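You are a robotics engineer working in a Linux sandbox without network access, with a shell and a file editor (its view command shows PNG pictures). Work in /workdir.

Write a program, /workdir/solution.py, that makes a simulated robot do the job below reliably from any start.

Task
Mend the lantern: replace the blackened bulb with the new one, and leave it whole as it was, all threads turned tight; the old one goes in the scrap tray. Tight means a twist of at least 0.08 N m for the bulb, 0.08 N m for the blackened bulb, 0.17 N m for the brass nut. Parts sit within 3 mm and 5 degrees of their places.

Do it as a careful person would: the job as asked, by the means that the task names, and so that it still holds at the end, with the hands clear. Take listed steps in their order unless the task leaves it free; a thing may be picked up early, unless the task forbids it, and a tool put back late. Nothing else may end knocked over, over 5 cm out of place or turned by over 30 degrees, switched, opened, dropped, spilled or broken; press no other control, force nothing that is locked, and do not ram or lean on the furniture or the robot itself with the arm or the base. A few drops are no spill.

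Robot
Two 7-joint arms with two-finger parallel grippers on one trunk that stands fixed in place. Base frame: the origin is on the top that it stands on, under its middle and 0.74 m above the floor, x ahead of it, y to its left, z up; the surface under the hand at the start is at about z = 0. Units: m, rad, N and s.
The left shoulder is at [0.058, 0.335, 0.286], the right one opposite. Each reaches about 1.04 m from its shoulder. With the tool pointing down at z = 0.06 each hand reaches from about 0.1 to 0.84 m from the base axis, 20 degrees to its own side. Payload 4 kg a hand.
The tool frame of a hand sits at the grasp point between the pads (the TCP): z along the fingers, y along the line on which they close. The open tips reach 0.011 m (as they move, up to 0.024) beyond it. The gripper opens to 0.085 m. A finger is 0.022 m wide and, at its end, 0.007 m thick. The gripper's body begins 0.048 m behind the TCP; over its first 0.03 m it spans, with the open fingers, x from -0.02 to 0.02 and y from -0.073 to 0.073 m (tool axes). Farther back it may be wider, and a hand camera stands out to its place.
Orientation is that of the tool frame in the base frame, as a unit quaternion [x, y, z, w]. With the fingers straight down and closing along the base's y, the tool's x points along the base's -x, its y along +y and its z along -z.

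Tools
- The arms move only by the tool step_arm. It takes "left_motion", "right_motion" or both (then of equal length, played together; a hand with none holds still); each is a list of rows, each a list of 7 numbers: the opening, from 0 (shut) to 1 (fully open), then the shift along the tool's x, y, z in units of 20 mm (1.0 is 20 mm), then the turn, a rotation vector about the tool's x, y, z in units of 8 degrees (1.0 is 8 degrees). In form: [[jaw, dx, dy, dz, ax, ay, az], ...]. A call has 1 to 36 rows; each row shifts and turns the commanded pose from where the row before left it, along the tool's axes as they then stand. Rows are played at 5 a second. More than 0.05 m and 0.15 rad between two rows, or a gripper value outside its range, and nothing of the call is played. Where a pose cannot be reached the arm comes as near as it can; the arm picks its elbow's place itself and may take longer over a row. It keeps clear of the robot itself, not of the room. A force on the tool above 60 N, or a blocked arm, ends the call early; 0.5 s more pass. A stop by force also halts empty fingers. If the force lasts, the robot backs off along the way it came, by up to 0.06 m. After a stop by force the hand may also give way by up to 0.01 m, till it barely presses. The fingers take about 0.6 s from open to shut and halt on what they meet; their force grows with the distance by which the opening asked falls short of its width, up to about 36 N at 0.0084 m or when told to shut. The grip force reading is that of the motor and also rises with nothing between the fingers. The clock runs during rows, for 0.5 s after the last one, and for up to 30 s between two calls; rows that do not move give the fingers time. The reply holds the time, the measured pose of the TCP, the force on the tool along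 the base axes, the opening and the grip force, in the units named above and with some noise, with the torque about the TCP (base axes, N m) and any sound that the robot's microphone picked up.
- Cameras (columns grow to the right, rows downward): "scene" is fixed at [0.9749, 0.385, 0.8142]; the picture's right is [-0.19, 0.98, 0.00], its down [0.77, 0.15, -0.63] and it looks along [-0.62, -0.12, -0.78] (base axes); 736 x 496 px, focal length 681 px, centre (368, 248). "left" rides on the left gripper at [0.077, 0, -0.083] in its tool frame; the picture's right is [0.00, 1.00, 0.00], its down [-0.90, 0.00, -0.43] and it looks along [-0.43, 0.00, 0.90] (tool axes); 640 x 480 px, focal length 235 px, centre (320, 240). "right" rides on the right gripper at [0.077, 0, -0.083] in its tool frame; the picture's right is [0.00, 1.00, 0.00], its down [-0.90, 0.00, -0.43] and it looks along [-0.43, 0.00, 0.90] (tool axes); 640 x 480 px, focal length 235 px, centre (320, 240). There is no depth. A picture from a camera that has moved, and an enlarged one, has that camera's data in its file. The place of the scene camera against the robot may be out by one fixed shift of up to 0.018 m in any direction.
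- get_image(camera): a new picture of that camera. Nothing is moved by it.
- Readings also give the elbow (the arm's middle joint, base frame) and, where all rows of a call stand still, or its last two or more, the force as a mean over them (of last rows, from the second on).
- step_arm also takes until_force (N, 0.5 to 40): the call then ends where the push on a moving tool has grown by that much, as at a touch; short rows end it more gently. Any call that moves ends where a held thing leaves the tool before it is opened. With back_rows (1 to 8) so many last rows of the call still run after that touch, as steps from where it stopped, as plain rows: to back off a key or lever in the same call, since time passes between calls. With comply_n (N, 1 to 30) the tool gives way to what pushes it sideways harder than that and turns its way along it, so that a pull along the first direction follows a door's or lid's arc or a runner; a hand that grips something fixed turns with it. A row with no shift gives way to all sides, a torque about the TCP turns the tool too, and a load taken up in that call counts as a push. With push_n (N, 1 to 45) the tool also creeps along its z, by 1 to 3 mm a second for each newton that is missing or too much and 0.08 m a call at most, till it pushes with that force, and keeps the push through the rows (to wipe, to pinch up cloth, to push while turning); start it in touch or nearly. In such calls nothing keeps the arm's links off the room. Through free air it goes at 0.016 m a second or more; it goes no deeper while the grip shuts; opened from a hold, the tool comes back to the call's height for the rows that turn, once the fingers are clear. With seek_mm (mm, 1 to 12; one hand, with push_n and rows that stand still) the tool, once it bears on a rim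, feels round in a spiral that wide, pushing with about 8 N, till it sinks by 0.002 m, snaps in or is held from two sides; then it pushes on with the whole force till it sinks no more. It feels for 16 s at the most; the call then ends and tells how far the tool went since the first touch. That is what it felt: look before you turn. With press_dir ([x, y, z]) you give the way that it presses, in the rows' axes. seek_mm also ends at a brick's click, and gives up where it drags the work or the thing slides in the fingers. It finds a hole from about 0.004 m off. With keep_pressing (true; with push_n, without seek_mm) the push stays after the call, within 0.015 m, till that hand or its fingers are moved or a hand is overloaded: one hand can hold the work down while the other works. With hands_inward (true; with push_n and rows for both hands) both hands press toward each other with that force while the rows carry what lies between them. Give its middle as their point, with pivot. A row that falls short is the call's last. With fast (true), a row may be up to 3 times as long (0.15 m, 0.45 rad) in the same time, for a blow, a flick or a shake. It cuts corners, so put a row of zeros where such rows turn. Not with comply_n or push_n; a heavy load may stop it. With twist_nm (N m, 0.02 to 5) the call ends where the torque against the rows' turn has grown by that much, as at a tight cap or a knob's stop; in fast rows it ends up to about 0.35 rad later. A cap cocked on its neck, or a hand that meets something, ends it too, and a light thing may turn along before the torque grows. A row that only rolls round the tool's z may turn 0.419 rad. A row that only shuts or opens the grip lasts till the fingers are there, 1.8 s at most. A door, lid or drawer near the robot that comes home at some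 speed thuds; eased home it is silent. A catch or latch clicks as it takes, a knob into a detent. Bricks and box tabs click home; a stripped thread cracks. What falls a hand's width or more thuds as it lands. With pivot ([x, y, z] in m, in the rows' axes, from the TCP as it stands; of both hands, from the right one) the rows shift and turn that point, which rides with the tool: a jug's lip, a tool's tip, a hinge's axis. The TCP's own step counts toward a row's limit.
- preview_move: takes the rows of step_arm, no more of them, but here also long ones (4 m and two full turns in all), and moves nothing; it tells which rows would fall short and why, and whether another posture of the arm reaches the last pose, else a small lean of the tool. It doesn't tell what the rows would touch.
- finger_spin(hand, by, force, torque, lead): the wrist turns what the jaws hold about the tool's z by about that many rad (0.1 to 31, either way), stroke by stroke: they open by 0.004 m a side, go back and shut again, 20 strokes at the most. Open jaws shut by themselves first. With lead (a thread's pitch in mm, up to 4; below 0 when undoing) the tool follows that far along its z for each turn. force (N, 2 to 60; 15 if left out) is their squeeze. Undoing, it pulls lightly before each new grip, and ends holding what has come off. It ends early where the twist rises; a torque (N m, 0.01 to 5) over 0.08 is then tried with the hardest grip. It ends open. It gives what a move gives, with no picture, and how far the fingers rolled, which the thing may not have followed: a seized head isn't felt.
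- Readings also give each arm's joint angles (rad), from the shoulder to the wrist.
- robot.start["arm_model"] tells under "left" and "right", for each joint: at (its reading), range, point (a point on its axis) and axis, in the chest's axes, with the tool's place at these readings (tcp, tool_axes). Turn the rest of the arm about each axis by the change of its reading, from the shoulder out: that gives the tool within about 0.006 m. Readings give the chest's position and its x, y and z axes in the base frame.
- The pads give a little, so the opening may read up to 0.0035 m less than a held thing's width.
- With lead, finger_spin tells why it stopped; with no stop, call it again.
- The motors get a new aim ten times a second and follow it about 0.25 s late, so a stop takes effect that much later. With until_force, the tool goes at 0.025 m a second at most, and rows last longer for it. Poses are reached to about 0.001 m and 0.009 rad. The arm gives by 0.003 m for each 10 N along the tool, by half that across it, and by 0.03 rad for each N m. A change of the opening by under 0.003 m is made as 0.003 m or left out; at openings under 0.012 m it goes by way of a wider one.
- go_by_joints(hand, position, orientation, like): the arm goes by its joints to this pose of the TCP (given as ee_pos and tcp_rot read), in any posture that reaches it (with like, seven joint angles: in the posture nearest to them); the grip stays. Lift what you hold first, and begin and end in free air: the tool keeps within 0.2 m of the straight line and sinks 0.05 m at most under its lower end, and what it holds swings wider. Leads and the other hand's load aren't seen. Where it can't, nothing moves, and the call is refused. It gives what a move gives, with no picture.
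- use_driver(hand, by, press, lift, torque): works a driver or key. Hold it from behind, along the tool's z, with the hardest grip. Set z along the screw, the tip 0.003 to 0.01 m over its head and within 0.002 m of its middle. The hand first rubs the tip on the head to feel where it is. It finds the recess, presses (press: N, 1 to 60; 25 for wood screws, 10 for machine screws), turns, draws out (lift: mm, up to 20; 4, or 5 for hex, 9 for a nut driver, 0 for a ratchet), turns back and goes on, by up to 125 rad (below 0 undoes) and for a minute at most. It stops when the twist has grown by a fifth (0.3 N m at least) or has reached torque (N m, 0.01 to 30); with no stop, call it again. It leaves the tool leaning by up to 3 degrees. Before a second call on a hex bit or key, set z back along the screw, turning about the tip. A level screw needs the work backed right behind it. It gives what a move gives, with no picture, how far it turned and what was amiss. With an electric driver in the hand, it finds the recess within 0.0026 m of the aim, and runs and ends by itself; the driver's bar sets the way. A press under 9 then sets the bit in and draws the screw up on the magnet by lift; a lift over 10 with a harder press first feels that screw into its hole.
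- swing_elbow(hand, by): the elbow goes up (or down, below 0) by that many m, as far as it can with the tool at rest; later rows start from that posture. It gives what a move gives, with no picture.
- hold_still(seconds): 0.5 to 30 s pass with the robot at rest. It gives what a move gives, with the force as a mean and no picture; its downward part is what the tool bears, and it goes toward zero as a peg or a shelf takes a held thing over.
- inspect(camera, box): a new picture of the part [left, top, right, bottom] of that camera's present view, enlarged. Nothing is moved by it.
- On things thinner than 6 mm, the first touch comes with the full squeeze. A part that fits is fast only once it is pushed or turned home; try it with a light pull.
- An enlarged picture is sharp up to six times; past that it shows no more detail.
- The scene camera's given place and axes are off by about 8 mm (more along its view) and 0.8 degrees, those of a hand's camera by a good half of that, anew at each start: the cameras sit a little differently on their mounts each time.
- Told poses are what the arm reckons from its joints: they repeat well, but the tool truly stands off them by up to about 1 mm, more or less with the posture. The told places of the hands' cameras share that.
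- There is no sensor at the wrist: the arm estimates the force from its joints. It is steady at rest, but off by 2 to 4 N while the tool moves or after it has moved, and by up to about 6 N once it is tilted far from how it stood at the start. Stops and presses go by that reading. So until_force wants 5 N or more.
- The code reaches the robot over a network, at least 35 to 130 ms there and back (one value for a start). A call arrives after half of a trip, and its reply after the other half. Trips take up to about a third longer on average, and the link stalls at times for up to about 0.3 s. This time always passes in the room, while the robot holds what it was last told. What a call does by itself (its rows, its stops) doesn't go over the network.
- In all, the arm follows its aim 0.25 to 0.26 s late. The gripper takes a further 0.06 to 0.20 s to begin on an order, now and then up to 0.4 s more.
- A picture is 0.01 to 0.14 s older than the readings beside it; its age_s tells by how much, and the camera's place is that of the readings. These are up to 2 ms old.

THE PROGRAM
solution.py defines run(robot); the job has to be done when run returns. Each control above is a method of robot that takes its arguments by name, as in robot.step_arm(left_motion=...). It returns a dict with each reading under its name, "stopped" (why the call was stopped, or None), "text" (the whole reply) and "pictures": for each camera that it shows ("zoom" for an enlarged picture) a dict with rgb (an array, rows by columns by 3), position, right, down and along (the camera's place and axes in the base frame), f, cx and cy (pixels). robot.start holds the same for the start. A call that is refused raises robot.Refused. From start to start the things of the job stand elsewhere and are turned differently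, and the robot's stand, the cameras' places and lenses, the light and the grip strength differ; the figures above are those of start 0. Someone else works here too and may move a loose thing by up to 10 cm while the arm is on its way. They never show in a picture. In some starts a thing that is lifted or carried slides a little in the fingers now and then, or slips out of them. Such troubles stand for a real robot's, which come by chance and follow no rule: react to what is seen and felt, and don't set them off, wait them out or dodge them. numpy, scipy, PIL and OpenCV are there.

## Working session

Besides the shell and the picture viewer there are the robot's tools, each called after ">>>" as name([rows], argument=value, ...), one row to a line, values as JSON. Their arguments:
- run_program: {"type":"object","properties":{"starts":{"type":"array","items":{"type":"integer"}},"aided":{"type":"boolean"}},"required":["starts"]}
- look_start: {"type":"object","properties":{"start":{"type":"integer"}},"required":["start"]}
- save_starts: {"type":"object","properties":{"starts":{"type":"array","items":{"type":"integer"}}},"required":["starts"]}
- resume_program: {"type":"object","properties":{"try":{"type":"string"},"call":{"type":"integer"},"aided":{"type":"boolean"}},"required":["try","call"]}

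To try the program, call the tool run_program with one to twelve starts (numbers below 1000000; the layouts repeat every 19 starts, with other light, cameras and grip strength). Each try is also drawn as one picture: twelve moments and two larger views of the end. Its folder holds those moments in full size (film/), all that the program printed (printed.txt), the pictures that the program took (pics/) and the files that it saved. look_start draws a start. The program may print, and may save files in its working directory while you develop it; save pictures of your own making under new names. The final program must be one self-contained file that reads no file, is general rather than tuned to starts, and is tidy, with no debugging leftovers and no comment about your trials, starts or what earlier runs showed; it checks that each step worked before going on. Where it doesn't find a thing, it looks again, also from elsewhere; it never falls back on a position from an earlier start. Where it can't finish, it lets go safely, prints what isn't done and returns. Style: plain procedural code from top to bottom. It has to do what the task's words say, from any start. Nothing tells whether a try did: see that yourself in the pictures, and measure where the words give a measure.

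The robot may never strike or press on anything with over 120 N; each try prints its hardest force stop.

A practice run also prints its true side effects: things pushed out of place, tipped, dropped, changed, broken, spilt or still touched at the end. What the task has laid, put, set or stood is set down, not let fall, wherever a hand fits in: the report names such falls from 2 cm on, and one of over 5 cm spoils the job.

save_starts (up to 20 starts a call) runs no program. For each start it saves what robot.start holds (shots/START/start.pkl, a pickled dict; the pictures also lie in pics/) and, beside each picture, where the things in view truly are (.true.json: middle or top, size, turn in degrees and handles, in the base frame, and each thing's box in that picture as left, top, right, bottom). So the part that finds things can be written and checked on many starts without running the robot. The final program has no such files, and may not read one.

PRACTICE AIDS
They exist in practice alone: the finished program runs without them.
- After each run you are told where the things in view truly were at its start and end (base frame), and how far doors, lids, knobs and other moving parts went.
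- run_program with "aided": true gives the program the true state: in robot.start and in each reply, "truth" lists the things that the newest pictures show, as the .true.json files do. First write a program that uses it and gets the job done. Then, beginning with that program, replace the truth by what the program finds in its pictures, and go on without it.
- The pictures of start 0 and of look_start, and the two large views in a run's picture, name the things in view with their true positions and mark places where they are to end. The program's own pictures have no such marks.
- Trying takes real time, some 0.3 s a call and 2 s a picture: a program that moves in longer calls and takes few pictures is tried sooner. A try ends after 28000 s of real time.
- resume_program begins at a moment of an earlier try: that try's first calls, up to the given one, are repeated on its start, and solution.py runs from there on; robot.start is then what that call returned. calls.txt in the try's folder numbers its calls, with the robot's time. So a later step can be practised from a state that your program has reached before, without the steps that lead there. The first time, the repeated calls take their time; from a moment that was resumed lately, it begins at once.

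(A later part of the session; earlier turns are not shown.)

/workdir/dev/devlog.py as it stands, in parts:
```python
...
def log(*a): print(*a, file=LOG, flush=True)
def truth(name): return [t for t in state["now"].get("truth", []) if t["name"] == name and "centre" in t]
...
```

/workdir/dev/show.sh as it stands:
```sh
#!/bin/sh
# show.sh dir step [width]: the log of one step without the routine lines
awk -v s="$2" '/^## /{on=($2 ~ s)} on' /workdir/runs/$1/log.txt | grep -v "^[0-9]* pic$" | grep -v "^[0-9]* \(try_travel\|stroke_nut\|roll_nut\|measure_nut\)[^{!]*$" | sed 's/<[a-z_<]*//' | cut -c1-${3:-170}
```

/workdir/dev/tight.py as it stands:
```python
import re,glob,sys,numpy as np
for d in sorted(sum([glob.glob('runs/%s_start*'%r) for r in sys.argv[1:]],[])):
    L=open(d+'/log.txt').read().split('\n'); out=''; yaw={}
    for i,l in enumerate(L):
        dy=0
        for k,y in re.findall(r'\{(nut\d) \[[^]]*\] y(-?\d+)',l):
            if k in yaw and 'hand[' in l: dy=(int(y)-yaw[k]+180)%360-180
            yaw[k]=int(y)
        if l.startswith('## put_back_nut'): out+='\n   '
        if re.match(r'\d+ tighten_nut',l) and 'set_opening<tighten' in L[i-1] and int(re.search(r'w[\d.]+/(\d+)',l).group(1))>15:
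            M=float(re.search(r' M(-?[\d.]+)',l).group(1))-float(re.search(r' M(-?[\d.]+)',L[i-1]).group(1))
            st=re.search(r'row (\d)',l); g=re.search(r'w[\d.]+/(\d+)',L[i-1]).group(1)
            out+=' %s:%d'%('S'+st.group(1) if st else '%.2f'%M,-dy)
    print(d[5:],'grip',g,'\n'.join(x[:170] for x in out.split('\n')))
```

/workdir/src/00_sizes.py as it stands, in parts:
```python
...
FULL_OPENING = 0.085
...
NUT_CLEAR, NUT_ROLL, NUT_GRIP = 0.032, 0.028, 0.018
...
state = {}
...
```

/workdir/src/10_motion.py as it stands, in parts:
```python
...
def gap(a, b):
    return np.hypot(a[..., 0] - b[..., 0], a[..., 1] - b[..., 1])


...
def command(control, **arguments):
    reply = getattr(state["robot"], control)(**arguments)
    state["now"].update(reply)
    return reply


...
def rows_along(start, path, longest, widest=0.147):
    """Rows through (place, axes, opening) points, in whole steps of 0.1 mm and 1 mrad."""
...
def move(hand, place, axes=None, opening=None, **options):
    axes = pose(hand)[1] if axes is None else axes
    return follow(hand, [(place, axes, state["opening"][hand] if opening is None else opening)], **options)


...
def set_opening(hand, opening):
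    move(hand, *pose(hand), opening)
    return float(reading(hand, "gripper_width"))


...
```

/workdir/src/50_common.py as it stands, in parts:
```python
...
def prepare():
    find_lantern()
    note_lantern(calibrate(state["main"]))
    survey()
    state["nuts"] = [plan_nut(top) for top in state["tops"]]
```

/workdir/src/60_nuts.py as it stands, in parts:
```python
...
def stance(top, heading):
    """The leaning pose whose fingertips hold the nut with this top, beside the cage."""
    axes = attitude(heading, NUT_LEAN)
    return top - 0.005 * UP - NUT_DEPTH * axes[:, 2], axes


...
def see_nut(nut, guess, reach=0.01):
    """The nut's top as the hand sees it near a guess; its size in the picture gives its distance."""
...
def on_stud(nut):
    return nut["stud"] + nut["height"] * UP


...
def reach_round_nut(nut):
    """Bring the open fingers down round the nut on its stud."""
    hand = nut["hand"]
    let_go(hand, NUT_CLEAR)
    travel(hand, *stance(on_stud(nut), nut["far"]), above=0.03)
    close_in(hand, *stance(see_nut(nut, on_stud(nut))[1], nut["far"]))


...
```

```bash
cd /workdir; python3 dev/tight.py 026 2>&1 | cut -c1-400 | head -60
```

```text
026_start42 grip 38 
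    S5:13 0.43:5 S6:0 S6:0 S2:0
    -0.02:25 0.17:25 0.09:9 S3:5 -0.15:5 S2:2 -0.01:3 S3:0 S3:0 S3:0
026_start43 grip 39 
    S4:11 S6:4 S6:0
    S5:15 S4:10 S4:0
026_start45 grip 31 
    S6:13 0.02:1 0.44:0 -0.02:0 0.02:0 0.25:0 0.09:1 0.13:0 0.16:0 0.17:0 0.17:0 0.41:0 0.20:0 0.12:0 0.12:0 0.21:0 0.30:0 0.14:0 0.39:0 0.29:0 0.44:0 0.25:0 0.29:0 0.12:
026_start46 grip 39 
    S3:3 S6:9 S2:0
    -0.07:15 S3:9 S4:1 S4:1
026_start48 grip 38 
    S3:7 S3:2 S6:8
    0.16:24 S6:4 S4:0 S6:2
026_start53 grip 35 
    0.18:25 0.19:25 0.15:25 S6:5 0.10:1 0.31:0 0.20:1 S6:0 0.36:0 0.06:1 0.21:0 0.40:0 0.13:1 0.10:0 0.00:0 0.19:0 0.19:1 S3:0 S2:0 S2:0
    0.16:22 S6:20 S3:-3 S3:-1
026_start56 grip 44 
    -0.01:25 0.02:25 0.18:24 0.10:24 0.08:25 0.25:18 0.19:4 -0.21:3 -0.08:4 S2:1 S2:0 S3:1
    0.03:25 0.00:26 S6:24 0.13:11 -0.01:0 S2:0 S3:0 0.24:1 S6:0 S3:1 -0.12:1 0.18:0 S2:0 S2:0 S3:0
026_start57 grip 37 
    S4:14 S4:3 S4:0
    S4:12 S3:8 S3:1
026_start58 grip 30 
    0.30:8 S3:3 S2:2 S2:2
    0.14:17 S5:10 S5:1 S5:0
026_start63 grip 40 
    0.05:20 -0.03:26 S5:12 S4:12 S4:1
    0.16:23 0.02:25 0.16:24 0.00:24 0.01:24 0.12:24 S6:17 S4:4 S4:1
026_start68 grip 39 
    -0.04:8 S3:5 S2:4 S2:0
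    0.06:25 0.03:26 -0.11:25 0.07:14 0.05:17 S4:1 S4:0 S3:0
026_start70 grip 39 
```

```bash
cd /workdir; cat dev/devlog.py; cat dev/sh2.sh; ls runs/026_start45 | head; grep -n "tighten_nut" runs/026_start45/log.txt | head -30 | cut -c1-330
```

```text
# ---- development log
import inspect as _inspect, pickle as _pickle, traceback as _tb
np.set_printoptions(precision=4, suppress=True, linewidth=220)
LOG = open("log.txt", "w")
def log(*a): print(*a, file=LOG, flush=True)
def truth(name): return [t for t in state["now"].get("truth", []) if t["name"] == name and "centre" in t]
_command = command
_seen = {}
def _who(): return "<".join([f.function for f in _inspect.stack()[2:8] if f.function not in ("follow", "move", "rise", "run", "job", "<module>", "wrapped", "with_retries")][:3])
def swivel(h):
    p, R = pose(h); w = p - 0.31 * R[:, 2] - shoulder(h); w /= np.linalg.norm(w)
    side = np.cross(UP, w); side /= np.linalg.norm(side); e = reading(h, "elbow") - shoulder(h)
    return np.degrees(np.arctan2(e @ side, e @ np.cross(w, side)))
def command(control, **arguments):
    reply = _command(control, **arguments)
    state["calls"] = state.get("calls", 0) + 1
    if control in ("inspect", "get_image"):
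        s = "%d pic" % state["calls"]; p, R = pose(state.get("last", "left"))
    else:
        hands = [h for h in ("left", "right") if h + "_motion" in arguments or arguments.get("hand") == h] or [state.get("last", "left")]
        h = state["last"] = hands[0]
        p, R = pose(h); y, sw = heading_and_swing(R)
        s = "%d %s %s t%.0f %s y%.0f l%.0f F%s M%.2f w%.1f/%.0f" % (state["calls"], _who()[:50], h[0], reply["clock"], " ".join("%.1f" % x for x in p * 1000), np.degrees(wrap(y)), np.degrees(np.linalg.norm(sw)), np.round(reply[h + "_force"]).astype(int), reply[h + "_moment"][2], reply[h + "_gripper_width"] * 1000, reply[h + "_finger_force"])
        s += " e%.0f" % swivel(h)
        if control != "step_arm" or _who().startswith("try_travel"): s += " q%s" % reading(h, "joint angles").round(1)
        ex = [l for l in reply["text"].split("\n") if not l.startswith(("left_", "right_", "chest", "clock", "left joints", "right joints"))]
        if ex: s += " !" + "|".join(ex).replace("; the commanded pose now lies on the row's line, as far along as the tool got", "").replace("the force on the tool changed by as much as was asked", "force").replace("; the commanded pose is now the measured one", "").replace("stopped in ", "")
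    count = {}
    for t in reply.get("truth", []):
        if "centre" not in t: continue
        k = t["name"].split()[-1] if t["name"] != "blackened bulb" else "old"
        if k == "nut": k += str(count.setdefault(k, 0)); count["nut"] += 1
        v = (t["centre"], t["yaw"], t["tilt"])
        if k in _seen and _seen[k] != v:
            c = np.array(t["centre"]); s += " {%s %s y%d t%d" % (k, (c * 1000).round().astype(int), t["yaw"], t["tilt"])
            if np.linalg.norm(c - p) < 0.1: s += " hand%s" % (R.T @ (c - p) * 1000).round(1)
            s += "}"
        _seen[k] = v
    log(s)
    return reply
def in_reach(hand, poses):
    rows = rows_along(pose(hand), [(*each, state["opening"][hand]) for each in poses], longest=9, widest=9)
    text = state["robot"].preview_move(**{f"{hand}_motion": rows})["text"]; r = "every row is in reach" in text
    state["calls"] = state.get("calls", 0) + 1
    if not r: log("%d no reach" % state["calls"], _who(), poses[-1][0], "y%.0f" % np.degrees(heading_and_swing(poses[-1][1])[0]), "top %.3f" % max(p[0][2] for p in poses), "n%d" % len(rows), reading(hand, "joint angles").round(1), text.replace("\n", "|")[:300])
    return r
def _short(x):
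    if isinstance(x, (list, tuple)): return "(" + ", ".join(_short(e) for e in x) + ")"
    if isinstance(x, (float, np.floating)): return "%.5f" % x
    return str(x).replace("\n", "")
def _wrap(name):
    f = globals()[name]
    def wrapped(*a, **k):
        try: r = f(*a, **k)
        except Trouble as e:
            log("  RAISE", name, repr(e)); raise
        log("  =", name, _short(r)[:200]); return r
    globals()[name] = wrapped
def _step(name):
    f = globals()[name]
    def wrapped(*a, **k):
        log("## %s at call %d t%.0f" % (name, state.get("calls", 0), state["now"]["clock"]))
        keep = {k: v for k, v in state.items() if k not in ("robot", "now")}
        keep["start"] = {k: v for k, v in state["robot"].start.items() if k != "truth"}
        _pickle.dump(keep, open("state_%03d_%s.pkl" % (state.get("calls", 0), name), "wb"))
        try: return f(*a, **k)
        except Trouble as e:
            log("  RAISE", name, repr(e), [x.name for x in _tb.extract_tb(e.__traceback__)][-4:]); raise
    globals()[name] = wrapped
for _n in "solve_mount see_nut measure_nut lifts_off spin_bulb find_globe find_cage cage_in_hand find_bulb pick_new_bulb".split():
    if _n in globals(): _wrap(_n)
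for _n in "prepare take_off_nut put_back_nut take_off_cage take_off_globe scrap_old_bulb fit_new_bulb put_back_globe put_back_cage".split():
    if _n in globals(): _step(_n)
#!/bin/sh
# sh2.sh dir step [width]: compact view
/workdir/dev/show.sh $1 "$2" 400 | sed 's/F\[[^]]*\] M[-0-9.]* //; s/ q\[[^]]*\]//; s/ (\(left\|right\) hand)//; s/no reach.*(row/no reach (row/' | cut -c1-${3:-150}
calls.txt
film
film.png
log.txt
pics
printed.txt
solution.py
state_000_prepare.pkl
state_035_take_off_nut.pkl
state_113_take_off_nut.pkl
398:388 tighten_nut<do_up_nut<put_back_nut r t982 296.0 -440.3 88.7 y-62 l15 F[1 0 0] M0.03 w31.9/0 e-5
399:389 set_opening<tighten_nut<do_up_nut r t982 296.6 -439.9 89.1 y-63 l15 F[3 2 1] M0.10 w24.8/33 e-5 {nut1 [ 294 -436   67] y72 t0 hand[-1.3 -0.5 22.5]}
400:390 tighten_nut<do_up_nut<put_back_nut r t986 294.6 -440.4 88.8 y-86 l15 F[1 0 0] M-0.07 w23.9/30 e-3 !row 6 (right hand): the torque grew by the amount asked {nut1 [ 294 -436   67] y59 t0 hand[-1.4 -0.3 22.2]}
401:391 set_opening<tighten_nut<do_up_nut r t987 294.6 -440.4 88.8 y-86 l15 F[0 0 0] M-0.01 w31.9/0 e-3
402:392 tighten_nut<do_up_nut<put_back_nut r t988 296.3 -440.2 88.2 y-62 l15 F[0 2 0] M0.04 w31.9/0 e-5
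403:393 set_opening<tighten_nut<do_up_nut r t990 296.8 -440.0 88.3 y-62 l15 F[2 3 0] M0.27 w24.8/32 e-5
404:394 tighten_nut<do_up_nut<put_back_nut r t992 294.7 -441.0 88.3 y-87 l15 F[4 1 1] M0.29 w23.9/29 e-4 {nut1 [ 294 -436   67] y58 t0 hand[-0.6 -0.6 21.9]}
405:395 set_opening<tighten_nut<do_up_nut r t993 294.6 -440.9 88.3 y-87 l15 F[0 0 0] M-0.05 w31.9/0 e-4
406:396 tighten_nut<do_up_nut<put_back_nut r t994 295.7 -441.1 88.5 y-63 l15 F[0 1 0] M0.00 w31.9/0 e-5
407:397 set_opening<tighten_nut<do_up_nut r t996 296.8 -440.0 88.7 y-63 l15 F[4 5 0] M-0.18 w24.8/32 e-6
408:398 tighten_nut<do_up_nut<put_back_nut r t998 294.6 -441.5 88.3 y-87 l15 F[ 7  3 -1] M0.26 w23.9/30 e-4
409:399 set_opening<tighten_nut<do_up_nut r t1000 294.7 -441.5 88.3 y-87 l15 F[ 0  1 -1] M-0.01 w31.9/0 e-4
410:400 tighten_nut<do_up_nut<put_back_nut r t1001 293.7 -440.8 88.2 y-63 l15 F[0 0 0] M0.13 w31.9/0 e-6
411:401 set_opening<tighten_nut<do_up_nut r t1002 296.7 -439.8 88.7 y-63 l15 F[7 6 1] M0.25 w24.8/32 e-6
412:402 tighten_nut<do_up_nut<put_back_nut r t1004 294.6 -440.9 88.1 y-87 l15 F[9 6 2] M0.23 w23.5/30 e-5
413:403 set_opening<tighten_nut<do_up_nut r t1006 294.6 -440.9 88.1 y-87 l15 F[1 1 0] M-0.05 w31.9/0 e-5 {nut1 [ 294 -436   67] y57 t0 hand[-0.8 -0.4 21.6]}
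414:404 tighten_nut<do_up_nut<put_back_nut r t1007 293.4 -441.7 88.0 y-63 l15 F[2 1 0] M-0.02 w32.3/1 e-6
415:405 set_opening<tighten_nut<do_up_nut r t1008 296.4 -439.5 88.6 y-63 l15 F[9 6 1] M0.11 w24.8/30 e-6
416:406 tighten_nut<do_up_nut<put_back_nut r t1010 294.5 -441.5 88.1 y-87 l15 F[12  6  2] M0.13 w23.5/28 e-5
417:407 set_opening<tighten_nut<do_up_nut r t1012 294.5 -441.4 88.0 y-87 l15 F[0 1 0] M-0.05 w31.9/0 e-5
418:408 tighten_nut<do_up_nut<put_back_nut r t1013 293.5 -442.0 88.0 y-63 l15 F[4 0 1] M-0.07 w32.3/2 e-7
419:409 set_opening<tighten_nut<do_up_nut r t1014 297.0 -440.7 88.4 y-62 l15 F[12  6  0] M-0.05 w24.8/33 e-7
420:410 tighten_nut<do_up_nut<put_back_nut r t1017 294.6 -440.6 88.4 y-87 l15 F[13  8  0] M0.20 w23.5/31 e-6
421:411 set_opening<tighten_nut<do_up_nut r t1018 294.7 -440.5 88.4 y-87 l15 F[0 1 0] M0.02 w31.9/0 e-6
422:412 tighten_nut<do_up_nut<put_back_nut r t1019 293.7 -443.3 88.6 y-63 l15 F[7 2 2] M-0.10 w32.8/4 e-7
423:413 set_opening<tighten_nut<do_up_nut r t1020 297.4 -441.3 88.9 y-63 l15 F[13  8  2] M0.05 w24.8/32 e-7
424:414 tighten_nut<do_up_nut<put_back_nut r t1023 294.7 -440.3 88.5 y-87 l15 F[18 11  2] M0.14 w23.5/30 e-6 {nut1 [ 294 -436   67] y56 t0 hand[-1.4 -0.5 21.9]}
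425:415 set_opening<tighten_nut<do_up_nut r t1025 294.8 -440.3 88.5 y-87 l15 F[1 2 0] M0.05 w31.9/0 e-6
426:416 tighten_nut<do_up_nut<put_back_nut r t1026 293.2 -442.7 88.1 y-63 l15 F[8 1 1] M-0.06 w33.2/4 e-8
427:417 set_opening<tighten_nut<do_up_nut r t1027 296.9 -440.9 88.6 y-63 l15 F[16 10  3] M-0.06 w24.8/31 e-8
```

```bash
cd /workdir; ls runs/026_start42 | head -30; cat runs/026_start42/printed.txt; ls runs | tail -30; grep -o "{nut[01] [^}]*}" runs/026_start42/log.txt | sed -n '1,6p;$p'; python3 - <<'E'
import json,glob
f=sorted(glob.glob('/workdir/shots/100/pics/*scene*.true.json'))
print(f); print(open(f[0]).read()[:3000])
E
```

```text
calls.txt
film
film.png
log.txt
pics
printed.txt
solution.py
state_000_prepare.pkl
state_035_take_off_nut.pkl
state_121_take_off_nut.pkl
state_187_take_off_cage.pkl
state_203_take_off_globe.pkl
state_218_scrap_old_bulb.pkl
state_246_fit_new_bulb.pkl
state_286_put_back_globe.pkl
state_312_put_back_cage.pkl
state_339_put_back_nut.pkl
state_418_put_back_nut.pkl
The lantern is mended.
021_start6
021_start7
021_start8
022_start38
022_start39
022_start40
022_start41
022_start44
022_start47
022_start49
022_start50
022_start51
022_start52
022_start54
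022_start55
023_start55
024_start55
025_start55
026_start42
026_start43
026_start45
026_start46
026_start48
026_start53
026_start56
026_start57
026_start58
026_start63
026_start68
026_start70
{nut0 [ 201 -342   67] y45 t0 hand[-0.2 -0.6 22.4]}
{nut0 [ 201 -342   68] y-139 t0 hand[ 9.7 -1.2 24.2]}
{nut0 [ 201 -342   68] y13 t0 hand[ 9.3  1.1 23.1]}
{nut0 [ 201 -342   69] y-160 t0 hand[ 8.6 -0.8 22.9]}
{nut0 [ 201 -342   69] y23 t0 hand[10.   0.4 21.9]}
{nut0 [ 201 -342   70] y-159 t0 hand[ 9.7 -0.7 22.2]}
{nut0 [ 201 -342   67] y150 t0 hand[ 0.   0.3 21.7]}
['/workdir/shots/100/pics/000_scene.true.json']
{"time_s": 0.0, "things": [{"name": "glass globe", "centre": [0.247, -0.389, 0.103], "size": [0.058, 0.058, 0.094], "yaw": -45.0, "tilt": 0, "foot_top_z": [0.056, 0.15], "box": [315, 237, 349, 289]}, {"name": "wire cage", "centre": [0.247, -0.389, 0.12], "size": [0.156, 0.09, 0.128], "yaw": -45.0, "tilt": 0, "foot_top_z": [0.056, 0.184], "box": [298, 221, 370, 303]}, {"name": "bulb", "centre": [0.383, -0.488, 0.016], "size": [0.033, 0.033, 0.079], "yaw": -91.0, "tilt": 91, "foot_top_z": [-0.003, 0.036], "box": [391, 321, 436, 340]}, {"name": "brass nut", "centre": [0.201, -0.342, 0.067], "size": [0.025, 0.024, 0.016], "yaw": -45.0, "tilt": 0, "foot_top_z": [0.059, 0.075], "box": [299, 255, 313, 268]}, {"name": "brass nut", "centre": [0.294, -0.436, 0.067], "size": [0.025, 0.024, 0.016], "yaw": -45.0, "tilt": 0, "foot_top_z": [0.059, 0.075], "box": [353, 284, 367, 298]}, {"name": "blackened bulb", "centre": [0.247, -0.389, 0.098], "size": [0.033, 0.033, 0.079], "yaw": -45.0, "tilt": 0, "foot_top_z": [0.058, 0.137], "box": [322, 244, 341, 275]}, {"name": "scrap tray", "top": [0.527, -0.559, 0.004], "size": [0.148, 0.108], "yaw": 139.0}, {"name": "leaflet", "centre": [0.346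, -0.12, 0.133], "size": [0.42, 0.193, 0.265], "yaw": -51.0, "tilt": 0, "foot_top_z": [0.0, 0.265], "box": [279, 73, 476, 284]}, {"name": "scrap tray", "centre": [0.527, -0.559, 0.015], "size": [0.16, 0.12, 0.03], "yaw": -41.0, "tilt": 0, "foot_top_z": [0.0, 0.03], "box": [447, 312, 562, 401]}, {"name": "bulb block", "centre": [0.234, -0.609, 0.012], "size": [0.07, 0.07, 0.024], "yaw": -45.0, "tilt": 0, "foot_top_z": [0.0, 0.024], "box": [300, 363, 362, 419]}]}
```

```bash
cd /workdir; cat dev/probe.sh dev/probe_head.py dev/resume.py; cp -r src old/src_026; ls /tmp/*.py
```

```text
#!/bin/sh
# probe.sh file.py: solution.py = sources + logger + file (which redefines run or job)
cd /workdir; cat src/*.py dev/devlog.py dev/probe_head.py $1 > solution.py; python3 -c "import solution"

def restore(robot, path):
    keep = _pickle.load(open("/workdir/runs/" + path, "rb"))
    start = keep.pop("start"); state.update(keep)
    class R:
        def __getattr__(s, k): return getattr(robot, k)
    state["robot"] = R(); state["robot"].start = start
    state["now"] = {**start, **dict(robot.start)}

def restore(robot, name):
    keep = _pickle.loads(PICKLE)
    start = keep.pop("start")
    state.update(keep); state["now"] = dict(robot.start)
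    robot.start = dict(robot.start, **start)
    state["robot"] = robot
/tmp/a.py
/tmp/b.py
/tmp/e1.py
/tmp/e2.py
/tmp/e3.py
/tmp/e4.py
/tmp/g1.py
/tmp/p.py
/tmp/p1.py
/tmp/t.py
/tmp/t2.py
/tmp/t3.py
/tmp/t4.py
/tmp/t5.py
/tmp/t6.py
/tmp/t7.py
/tmp/t8.py
```

```bash
cd /workdir; cat > /tmp/q1.py <<'E'
def nut_yaw(nut):
    ts = sorted(truth("brass nut"), key=lambda t: gap(np.array(t["centre"]), nut["stud"]))
    return ts[0]["yaw"] if ts else None

def stepped(nut, a, b, n, tag):
    hand = nut["hand"]
    move(hand, *stance(on_stud(nut), a), NUT_CLEAR)
    r0 = command("hold_still", seconds=1.0)
    set_opening(hand, NUT_GRIP - 0.004)
    last = stance(on_stud(nut), a)
    r = command("hold_still", seconds=1.0)
    out = ["%s open M%.2f | grip M%.2f y%s w%.1f/%.0f" % (tag, r0[hand + "_moment"][2], r[hand + "_moment"][2], nut_yaw(nut), 1000 * r[hand + "_gripper_width"], r[hand + "_finger_force"])]
    for h in np.linspace(a, b, n + 1)[1:]:
        goal = stance(on_stud(nut), h)
        r1 = command("step_arm", **{hand + "_motion": rows_along(last, [(*goal, NUT_GRIP - 0.004)] * 5, 0.04)})
        last = goal
        out.append("%.0f:%.2f/y%s" % (np.degrees(h - a), r1[hand + "_moment"][2], nut_yaw(nut)))
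    set_opening(hand, NUT_CLEAR)
    r0 = command("hold_still", seconds=1.0)
    out.append("| open M%.2f y%s" % (r0[hand + "_moment"][2], nut_yaw(nut)))
    log("@@ " + " ".join(out))

def run(robot):
    hands = ("left", "right")
    state.update(robot=robot, now=dict(robot.start), things={}, spots={}, working="left", load={hand: [] for hand in hands},
                 opening={hand: FULL_OPENING for hand in hands}, mount={hand: np.zeros(6) for hand in hands})
    prepare()
    nut = state["nuts"][1]
    reach_round_nut(nut)
    _, nut["stud"], nut["radius"] = see_nut(nut, nut["stud"])
    lo, hi = sorted((nut["near"], nut["far"]))
    log("@@ first yaw", nut_yaw(nut))
    for i in range(3): stepped(nut, lo, hi, 8, "undo")
    for i in range(7): stepped(nut, hi - np.radians(4 * (i % 3)), lo, 8, "tight")
    for i in range(2): stepped(nut, lo, hi, 8, "undo")
    print(command("hold_still", seconds=1.0)["text"])
E
dev/probe.sh /tmp/q1.py
```

```text
(no output)
```

>>> run_program(starts=[45,56], aided=true)

```text
start 45: the program ran to its end; ended at 310 s after 212 calls; force stops 0; side effects: none; picture: runs/027_start45/film.png
truly, at the start (base frame, m): glass globe middle [0.247, -0.389, 0.103], turned -45.0 degrees; wire cage middle [0.247, -0.389, 0.12], turned -45.0 degrees; bulb middle [0.229, -0.595, 0.016], turned 74.0 degrees; brass nut middle [0.201, -0.342, 0.067], turned -45.0 degrees; brass nut middle [0.294, -0.436, 0.067], turned -45.0 degrees; blackened bulb middle [0.247, -0.389, 0.098], turned -45.0 degrees; scrap tray top [0.523, -0.555, 0.004], turned 142.0 degrees; bulb block middle [0.392, -0.625, 0.012], turned -27.0 degrees; scrap tray middle [0.523, -0.555, 0.015], turned -38.0 degrees; leaflet middle [0.477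, -0.215, 0.133], turned -53.0 degrees
truly, at the end (base frame, m): glass globe middle [0.247, -0.389, 0.103], turned -45.0 degrees; wire cage middle [0.247, -0.389, 0.12], turned -45.0 degrees; bulb middle [0.229, -0.595, 0.016], turned 74.0 degrees; brass nut middle [0.201, -0.342, 0.067], turned -45.0 degrees; brass nut middle [0.294, -0.436, 0.067], turned -62.0 degrees; blackened bulb middle [0.247, -0.389, 0.098], turned -45.0 degrees; scrap tray top [0.523, -0.555, 0.004], turned 142.0 degrees; bulb block middle [0.392, -0.625, 0.012], turned -27.0 degrees; scrap tray middle [0.523, -0.555, 0.015], turned -38.0 degrees; leaflet middle [0.477, -0.215, 0.133], turned -53.0 degrees
clock: 309.7
left_ee_pos: [0.3231, 0.1465, 0.3803]
left_tcp_rot: [0.954, -0.3, 0.0, -0.002]
left_force: [-0.7, -1.2, -0.6]
left_mean force: [-0.75, -1.31, -0.58]
left_moment: [0.26, -0.33, 0.0]
left_gripper_width: 0.0853
left_finger_force: 0.0
left_joint angles: [0.508, 0.021, -0.101, 1.602, 0.005, 1.52, -0.002]
left_elbow: [0.0699, 0.3311, 0.7069]
right_ee_pos: [0.297, -0.4409, 0.0887]
right_tcp_rot: [0.515, 0.847, 0.07, -0.11]
right_force: [-0.3, -0.4, -1.4]
right_mean force: [-0.27, -0.34, -1.35]
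right_moment: [0.21, 0.08, 0.05]
right_gripper_width: 0.0319
right_finger_force: 0.1
right_joint angles: [-1.41, 0.925, -1.312, 2.183, 0.815, 1.028, 1.649]
right_elbow: [0.1029, -0.6601, 0.5441]
chest position: [0.0001, 0.0001, 0.2857]
chest axes: [[1.0, 0.0, 0.0], [0.0, 1.0, 0.0], [0.0, 0.0, 1.0]]

start 56: the program ran to its end; ended at 313 s after 212 calls; force stops 0; side effects: none; picture: runs/027_start56/film.png
truly, at the start (base frame, m): glass globe middle [0.247, -0.389, 0.103], turned -45.0 degrees; wire cage middle [0.247, -0.389, 0.12], turned -45.0 degrees; bulb middle [0.356, -0.714, 0.016], turned -104.0 degrees; brass nut middle [0.201, -0.342, 0.067], turned -45.0 degrees; brass nut middle [0.294, -0.436, 0.067], turned -45.0 degrees; blackened bulb middle [0.247, -0.389, 0.098], turned -45.0 degrees; scrap tray top [0.449, -0.522, 0.004], turned 136.0 degrees; scrap tray middle [0.449, -0.522, 0.015], turned -44.0 degrees; leaflet middle [0.52, -0.254, 0.133], turned -38.0 degrees; bulb block middle [0.319, -0.625, 0.012], turned -28.0 degrees
truly, at the end (base frame, m): glass globe middle [0.247, -0.389, 0.103], turned -45.0 degrees; wire cage middle [0.247, -0.389, 0.12], turned -45.0 degrees; bulb middle [0.356, -0.714, 0.016], turned -104.0 degrees; brass nut middle [0.294, -0.436, 0.067], turned -63.0 degrees; blackened bulb middle [0.247, -0.389, 0.098], turned -45.0 degrees; scrap tray top [0.449, -0.522, 0.004], turned 136.0 degrees; scrap tray middle [0.449, -0.522, 0.015], turned -44.0 degrees; bulb block middle [0.319, -0.625, 0.012], turned -28.0 degrees; leaflet middle [0.52, -0.254, 0.133], turned -38.0 degrees
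clock: 312.9
left_ee_pos: [0.2817, 0.0993, 0.3792]
left_tcp_rot: [0.919, -0.394, 0.002, 0.0]
left_force: [0.1, 0.0, -0.1]
left_mean force: [0.13, -0.01, -0.02]
left_moment: [-0.22, -0.03, 0.11]
left_gripper_width: 0.0851
left_finger_force: 0.0
left_joint angles: [1.11, 0.003, 0.312, 1.625, 0.0, 1.51, 0.01]
left_elbow: [0.0671, 0.329, 0.7069]
right_ee_pos: [0.2965, -0.4405, 0.0881]
right_tcp_rot: [0.512, 0.849, 0.065, -0.11]
right_force: [-0.6, -1.8, 2.3]
right_mean force: [-0.52, -1.72, 2.28]
right_moment: [0.02, -0.2, -0.04]
right_gripper_width: 0.0319
right_finger_force: 0.0
right_joint angles: [-1.084, 0.552, -0.674, 2.194, 0.276, 0.735, 2.279]
right_elbow: [0.1561, -0.5251, 0.646]
chest position: [0.0002, 0.0001, 0.286]
chest axes: [[1.0, 0.0, 0.0], [0.0, 1.0, 0.0], [0.0, 0.0, 1.0]]
```

```bash
cd /workdir; grep -h "@@" runs/027_start45/log.txt runs/027_start56/log.txt
```

```text
@@ first yaw -45.0
@@ undo open M0.02 | grip M0.12 y-45.0 w24.4/32 3:-0.01/y-45.0 6:-0.07/y-43.0 9:-0.01/y-40.0 13:-0.02/y-37.0 16:0.00/y-34.0 19:-0.06/y-31.0 22:0.07/y-28.0 25:0.09/y-25.0 | open M0.04 y-25.0
@@ undo open M0.00 | grip M0.01 y-25.0 w24.8/31 3:0.09/y-21.0 6:0.05/y-18.0 9:0.08/y-15.0 13:0.10/y-12.0 16:0.03/y-9.0 19:-0.08/y-5.0 22:-0.04/y-2.0 25:0.06/y1.0 | open M0.04 y1.0
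@@ undo open M-0.07 | grip M-0.05 y1.0 w24.8/33 3:0.06/y4.0 6:0.08/y7.0 9:0.14/y10.0 13:0.08/y13.0 16:-0.05/y16.0 19:-0.03/y20.0 22:0.01/y23.0 25:-0.03/y26.0 | open M-0.02 y26.0
@@ tight open M-0.10 | grip M-0.08 y26.0 w24.8/33 -3:0.01/y22.0 -6:0.08/y19.0 -9:0.14/y16.0 -12:0.13/y13.0 -16:0.09/y10.0 -19:0.07/y7.0 -22:0.03/y4.0 -25:0.01/y0.0 | open M0.07 y0.0
@@ tight open M0.06 | grip M0.05 y1.0 w24.4/31 -3:0.06/y0.0 -5:-0.03/y-3.0 -8:-0.02/y-5.0 -10:-0.04/y-8.0 -13:0.05/y-11.0 -16:0.01/y-13.0 -18:0.03/y-15.0 -21:-0.05/y-18.0 | open M-0.01 y-18.0
@@ tight open M0.02 | grip M0.00 y-18.0 w24.8/32 -2:0.06/y-20.0 -4:0.08/y-22.0 -6:0.08/y-24.0 -9:0.01/y-26.0 -11:-0.02/y-29.0 -13:0.09/y-31.0 -15:0.04/y-33.0 -17:0.06/y-35.0 | open M0.09 y-35.0
@@ tight open M-0.02 | grip M-0.02 y-35.0 w24.4/31 -3:0.07/y-38.0 -6:-0.07/y-41.0 -9:-0.07/y-42.0 -12:-0.03/y-42.0 -16:0.05/y-44.0 -19:-0.06/y-47.0 -22:0.13/y-49.0 -25:0.13/y-52.0 | open M-0.01 y-52.0
@@ tight open M0.07 | grip M0.14 y-52.0 w24.8/32 -3:0.13/y-55.0 -5:0.26/y-57.0 -8:0.15/y-57.0 -10:0.00/y-57.0 -13:-0.03/y-57.0 -16:0.04/y-57.0 -18:0.06/y-58.0 -21:0.02/y-58.0 | open M0.03 y-58.0
@@ tight open M0.00 | grip M0.00 y-58.0 w24.8/31 -2:0.14/y-58.0 -4:0.18/y-58.0 -6:0.12/y-59.0 -9:0.19/y-59.0 -11:0.09/y-59.0 -13:0.10/y-59.0 -15:0.11/y-59.0 -17:0.02/y-59.0 | open M0.01 y-59.0
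@@ tight open M0.05 | grip M0.17 y-59.0 w23.9/28 -3:0.25/y-62.0 -6:0.27/y-64.0 -9:0.22/y-65.0 -12:0.22/y-65.0 -16:0.31/y-66.0 -19:0.24/y-66.0 -22:0.27/y-66.0 -25:0.06/y-66.0 | open M-0.05 y-66.0
@@ undo open M0.05 | grip M-0.08 y-66.0 w24.8/33 3:-0.22/y-66.0 6:-0.13/y-66.0 9:-0.20/y-65.0 13:0.01/y-65.0 16:-0.01/y-65.0 19:0.06/y-65.0 22:-0.13/y-65.0 25:-0.14/y-64.0 | open M-0.02 y-64.0
@@ undo open M-0.02 | grip M-0.09 y-64.0 w24.8/32 3:-0.07/y-63.0 6:-0.07/y-63.0 9:-0.13/y-62.0 13:-0.01/y-62.0 16:-0.03/y-62.0 19:0.04/y-62.0 22:0.10/y-62.0 25:-0.11/y-62.0 | open M0.04 y-62.0
@@ first yaw -45.0
@@ undo open M0.03 | grip M0.04 y-45.0 w24.3/42 3:0.14/y-45.0 6:-0.08/y-44.0 9:-0.07/y-41.0 12:-0.10/y-38.0 16:-0.12/y-35.0 19:-0.04/y-32.0 22:0.07/y-29.0 25:0.04/y-25.0 | open M0.03 y-25.0
@@ undo open M-0.09 | grip M-0.11 y-25.0 w24.7/42 3:-0.15/y-22.0 6:-0.18/y-19.0 9:-0.21/y-16.0 12:-0.22/y-13.0 16:-0.13/y-9.0 19:-0.10/y-6.0 22:-0.14/y-3.0 25:-0.17/y0.0 | open M-0.18 y0.0
@@ undo open M-0.13 | grip M-0.12 y0.0 w24.7/41 3:-0.11/y3.0 6:-0.09/y6.0 9:-0.12/y9.0 12:-0.04/y12.0 16:-0.14/y16.0 19:-0.13/y19.0 22:-0.17/y22.0 25:-0.16/y25.0 | open M-0.16 y25.0
@@ tight open M-0.20 | grip M-0.19 y25.0 w24.7/44 -3:-0.15/y22.0 -6:-0.21/y19.0 -9:-0.22/y15.0 -12:-0.21/y12.0 -16:-0.09/y9.0 -19:-0.04/y6.0 -22:-0.03/y3.0 -25:-0.02/y-1.0 | open M-0.01 y-1.0
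@@ tight open M-0.04 | grip M-0.04 y0.0 w24.3/42 -3:-0.04/y-2.0 -5:0.01/y-2.0 -8:0.08/y-5.0 -10:0.10/y-7.0 -13:0.06/y-10.0 -16:-0.06/y-12.0 -18:-0.06/y-15.0 -21:-0.09/y-18.0 | open M-0.04 y-17.0
@@ tight open M-0.23 | grip M-0.24 y-18.0 w24.7/43 -2:-0.18/y-20.0 -4:-0.23/y-21.0 -6:-0.22/y-24.0 -9:-0.15/y-26.0 -11:-0.12/y-28.0 -13:-0.15/y-30.0 -15:-0.03/y-32.0 -17:-0.05/y-34.0 | open M-0.04 y-34.0
@@ tight open M0.02 | grip M-0.01 y-34.0 w24.3/42 -3:0.00/y-33.0 -6:0.07/y-35.0 -9:0.02/y-38.0 -12:0.08/y-41.0 -16:0.06/y-43.0 -19:0.01/y-46.0 -22:0.02/y-49.0 -25:0.08/y-52.0 | open M0.00 y-52.0
@@ tight open M-0.03 | grip M-0.12 y-52.0 w24.7/43 -3:0.05/y-54.0 -5:0.11/y-56.0 -8:0.08/y-57.0 -10:0.11/y-57.0 -13:0.13/y-57.0 -16:-0.04/y-57.0 -18:-0.11/y-57.0 -21:-0.03/y-57.0 | open M0.07 y-57.0
@@ tight open M0.00 | grip M0.17 y-57.0 w24.7/41 -2:0.16/y-57.0 -4:0.11/y-58.0 -6:0.09/y-58.0 -9:0.11/y-58.0 -11:0.08/y-58.0 -13:0.09/y-58.0 -15:-0.04/y-58.0 -17:-0.01/y-58.0 | open M-0.04 y-58.0
@@ tight open M-0.13 | grip M0.07 y-58.0 w23.9/38 -3:0.00/y-61.0 -6:0.09/y-64.0 -9:0.10/y-66.0 -12:0.10/y-67.0 -16:0.04/y-68.0 -19:0.06/y-68.0 -22:-0.12/y-68.0 -25:-0.02/y-68.0 | open M-0.13 y-68.0
@@ undo open M-0.17 | grip M-0.10 y-68.0 w24.7/44 3:-0.25/y-68.0 6:-0.15/y-68.0 9:-0.13/y-68.0 12:-0.03/y-68.0 16:0.15/y-68.0 19:-0.31/y-68.0 22:-0.17/y-67.0 25:-0.17/y-65.0 | open M-0.09 y-65.0
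@@ undo open M0.02 | grip M0.12 y-65.0 w24.7/43 3:0.01/y-64.0 6:0.10/y-64.0 9:0.17/y-63.0 12:0.19/y-63.0 16:0.04/y-63.0 19:0.31/y-63.0 22:0.02/y-63.0 25:-0.33/y-63.0 | open M-0.03 y-63.0
```

```bash
cd /workdir; cat dev/stance.py; ls -la --time-style=full-iso dev old | head -60
```

```text
import numpy as np
from scipy.spatial.transform import Rotation as Rot
from scipy.spatial import cKDTree
def box(c,h,R=np.eye(3),d=0.002):
    g=np.stack(np.meshgrid(*[np.linspace(-a,a,max(2,int(2*a/d)+1)) for a in h]),-1).reshape(-1,3)
    g=g[(np.abs(np.abs(g)-h)<1e-9).any(1)]
    return g@R.T+c
def link(a,b,hx,r):
    a,b=np.array([0,*a]),np.array([0,*b]); L=np.linalg.norm(b-a); z=(b-a)/L; R=np.stack([[1,0,0],np.cross(z,[1,0,0]),z],1)
    return box((a+b)/2,np.array([hx,r,L/2+r*0.7]),R)
def hand(w):
    fy=w/2+0.007; fz=-0.078+np.sqrt(0.0572**2-(fy-0.0127)**2); tip=fz+0.0445
    ang=np.arcsin((fy-0.0127)/0.0572); dy,dz=0.0306+0.0317*np.cos(0.58-ang),-0.0845+0.0317*np.sin(0.58-ang)
    parts={'finger':box([0,w/2+.0065,tip-.021],np.array([.011,.0065,.021])),
      'follower':link((fy,fz),(fy+.018,fz-.007),.0135,.006),
      'coupler':link((fy+.018,fz-.007),(dy,dz),.0135,.007),
      'knuckle':link((fy,fz),(.0127,-.078),.0195,.006)}
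    parts={k:np.vstack([v,v*[1,-1,1]]) for k,v in parts.items()}
    parts['body']=box([0,0,-.078],np.array([.02,.04,.028]))
    t=np.linspace(0,6.28,80); parts['cyl']=np.vstack([np.c_[.0375*np.cos(t),.0375*np.sin(t),t*0+z] for z in np.arange(-.103,-.15,-.003)])
    parts['cam']=box([.084,0,-.0985],np.array([.012,.014,.012]),Rot.from_rotvec([0,-0.444,0]).as_matrix())
    parts['block']=box([-.04,0,-.104],np.array([.013,.015,.019]))
    return parts
def cage():
    t=np.linspace(0,6.28,200); P=[]
    for z in (.092,.131): P.append(np.c_[.0395*np.cos(t),.0395*np.sin(t),t*0+z,t*0+.002])
    for a in np.radians([45,135,225,315]):
        r=np.interp(np.linspace(0,4,120),range(5),[.039,.039,.036,.025,.012]); z=np.interp(np.linspace(0,4,120),range(5),[.059,.138,.147,.159,.162])
        P.append(np.c_[r*np.cos(a),r*np.sin(a),z,r*0+.002])
    for z in (.170,.176,.181):
        for r in (.0075,.004): P.append(np.c_[r*np.cos(t),r*np.sin(t),t*0+z,t*0+.003])
    P.append(np.c_[.0105*np.cos(t),.0105*np.sin(t),t*0+.163,t*0+.002])
    return np.vstack(P)
if __name__=='__main__':
    C=cage(); H=hand(0.032)
    for side in (1,-1):
        print('camera','outward' if side==1 else 'inward')
        for tau in (0,6,10,14,18,22,26,30):
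            row=[]
            for d in (0,10,20,25,30,35,40,45,50,55):
                b=np.array([np.cos(np.radians(d)),np.sin(np.radians(d)),0]); t=np.radians(tau)
                z=-(np.sin(t)*b+[0,0,np.cos(t)]); x=side*(np.cos(t)*b-[0,0,np.sin(t)]); R=np.stack([x,np.cross(z,x),z],1)
                p=np.array([.066,0,.071])-z*0.019
                cl={k:(cKDTree(v@R.T+p).query(C[:,:3])[0]-C[:,3]).min() for k,v in H.items()}
                k=min(cl,key=cl.get); row.append('%4.1f%-3s'%(cl[k]*1000,k[:3]))
            print('%2d'%tau,' '.join(row))
dev:
total 96
drwxr-xr-x 2 agent agent 4096 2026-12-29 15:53:38.357197664 +0000 .
drwxr-xr-x 9 agent agent 4096 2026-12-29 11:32:40.581900838 +0000 ..
-rwxr-xr-x 1 agent agent  198 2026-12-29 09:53:33.562167912 +0000 build.sh
-rw-r--r-- 1 agent agent 1265 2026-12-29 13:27:10.429592320 +0000 bulbs.py
-rw-r--r-- 1 agent agent 4808 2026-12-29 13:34:58.209466855 +0000 devlog.py
-rw-r--r-- 1 agent agent  400 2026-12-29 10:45:09.090028895 +0000 ed.py
-rw-r--r-- 1 agent agent 1628 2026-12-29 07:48:24.606505130 +0000 kin.py
-rw-r--r-- 1 agent agent  112 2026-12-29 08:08:37.082450679 +0000 last.sh
-rw-r--r-- 1 agent agent 2282 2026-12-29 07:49:00.494503519 +0000 lib0.py
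-rw-r--r-- 1 agent agent 4826 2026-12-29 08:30:58.730390428 +0000 lib1.py
-rw-r--r-- 1 agent agent 1357 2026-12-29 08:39:39.526367039 +0000 lib2.py
-rw-r--r-- 1 agent agent  512 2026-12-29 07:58:27.190478069 +0000 mont.py
-rw-r--r-- 1 agent agent  663 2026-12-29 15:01:49.721337270 +0000 moves.py
-rwxr-xr-x 1 agent agent  202 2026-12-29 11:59:38.252656248 +0000 probe.sh
-rw-r--r-- 1 agent agent  312 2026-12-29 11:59:38.250488293 +0000 probe_head.py
-rw-r--r-- 1 agent agent  219 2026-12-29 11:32:39.973978626 +0000 resume.py
-rwxr-xr-x 1 agent agent  216 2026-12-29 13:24:29.821599533 +0000 sh2.sh
-rwxr-xr-x 1 agent agent  292 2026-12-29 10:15:50.010107893 +0000 show.sh
-rw-r--r-- 1 agent agent 2740 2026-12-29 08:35:14.990378919 +0000 stance.py
-rw-r--r-- 1 agent agent  370 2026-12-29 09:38:01.646209763 +0000 t1.py
-rw-r--r-- 1 agent agent  899 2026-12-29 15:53:38.361197664 +0000 tight.py
-rw-r--r-- 1 agent agent 1469 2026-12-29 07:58:57.118476725 +0000 util.py

old:
total 28
drwxr-xr-x 7 agent agent 4096 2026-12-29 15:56:30.449189936 +0000 .
drwxr-xr-x 9 agent agent 4096 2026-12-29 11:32:40.581900838 +0000 ..
drwxr-xr-x 2 agent agent 4096 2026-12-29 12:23:46.285022372 +0000 src_015
drwxr-xr-x 2 agent agent 4096 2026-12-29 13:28:27.071506147 +0000 src_021
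drwxr-xr-x 2 agent agent 4096 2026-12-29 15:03:05.414027971 +0000 src_022
drwxr-xr-x 2 agent agent 4096 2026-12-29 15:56:30.455563157 +0000 src_026
drwxr-xr-x 2 agent agent 4096 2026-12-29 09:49:18.709621729 +0000 src_a
```

```bash
cd /workdir; ls runs/027_start45/film runs/027_start45/pics | head -40; grep -h "force\b" runs/00[1-9]*/log.txt 2>/dev/null | head -0; ls runs | cut -d_ -f1 | uniq -c
```

```text
runs/027_start45/film:
00_0s.png
01_16s.png
02_44s.png
03_61s.png
04_80s.png
05_105s.png
06_124s.png
07_155s.png
08_184s.png
09_216s.png
10_268s.png
11_310s.png

runs/027_start45/pics:
000_left.json
000_left.png
000_right.json
000_right.png
000_scene.json
000_scene.png
005_scene.json
005_scene.png
011_right.json
011_right.png
012_zoom.json
012_zoom.png
015_zoom.json
015_zoom.png
018_zoom.json
018_zoom.png
022_zoom.json
022_zoom.png
026_zoom.json
026_zoom.png
029_zoom.json
029_zoom.png
032_right.json
032_right.png
036_right.json
      1 002
      1 003
      1 004
      1 005
      4 006
      3 007
      1 008
      2 009
      1 010
     12 011
      3 013
      6 014
      8 015
      1 016
      1 017
      1 018
      1 019
      1 020
     12 021
     12 022
      1 023
      1 024
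      1 025
     12 026
      2 027
```

```bash
cd /workdir; python3 dev/stance.py; ls runs/027_start45/pics | grep zoom.png | tail -3
```

```text
camera outward
 0  2.5blo  1.5blo  1.1knu -1.1knu -1.1knu -1.1knu -1.7cou -1.8knu -1.7cou -1.7cou
 6 12.9knu 10.2knu  7.2knu  5.1knu  2.9knu  1.0knu -0.7knu -1.8cou -1.8cou -1.6fin
10 16.8knu 14.1knu 11.1knu  9.0knu  6.8knu  4.7knu  2.9knu -0.2cou -1.7cou -1.9cou
14 19.9fin 17.0fin 13.9fin 11.8fin  9.4fin  7.0fin  4.8fin  2.7fin -0.8cou -1.6cou
18 20.7fin 17.9fin 14.9fin 12.8fin 10.4fin  8.2fin  5.9fin  3.8fin  1.8cou -1.6cou
22 21.4fin 18.7fin 15.8fin 13.7fin 11.4fin  9.1fin  6.9fin  4.8fin  2.8fin  1.0cou
26 21.9fin 19.3fin 16.2fin 14.5fin 12.2fin 10.0fin  7.9fin  5.8fin  3.9fin  2.0fin
30 22.3fin 19.8fin 16.3fin 15.0fin 13.0fin 10.8fin  8.7fin  6.8fin  4.7fin  3.0fin
camera inward
 0 -2.4cam -2.9cam  0.5cam -1.1knu -1.1knu -1.1knu -1.7cou -1.8knu -1.7cou -1.7cou
 6 -0.9cam -0.6cam  2.0cam  5.1knu  2.9knu  1.0knu -0.7knu -1.8cou -1.8cou -1.6fin
10  2.5cam  2.6cam  4.0cam  7.2cam  6.8knu  4.7knu  2.9knu -0.2cou -1.7cou -1.9cou
14  7.2cam  7.2cam  7.2cam  9.2cam  9.4fin  7.0fin  4.8fin  2.7fin -0.8cou -1.6cou
18 12.0cam 11.7cam 11.9cam 12.8fin 10.4fin  8.2fin  5.9fin  3.8fin  1.8cou -1.6cou
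22 19.2cam 18.6cam 15.8fin 13.7fin 11.4fin  9.1fin  6.9fin  4.8fin  2.8fin  1.0cou
26 21.9fin 19.3fin 16.2fin 14.5fin 12.2fin 10.0fin  7.9fin  5.8fin  3.9fin  2.0fin
30 22.3fin 19.8fin 16.3fin 15.0fin 13.0fin 10.8fin  8.7fin  6.8fin  4.7fin  3.0fin
029_zoom.png
046_zoom.png
049_zoom.png
```

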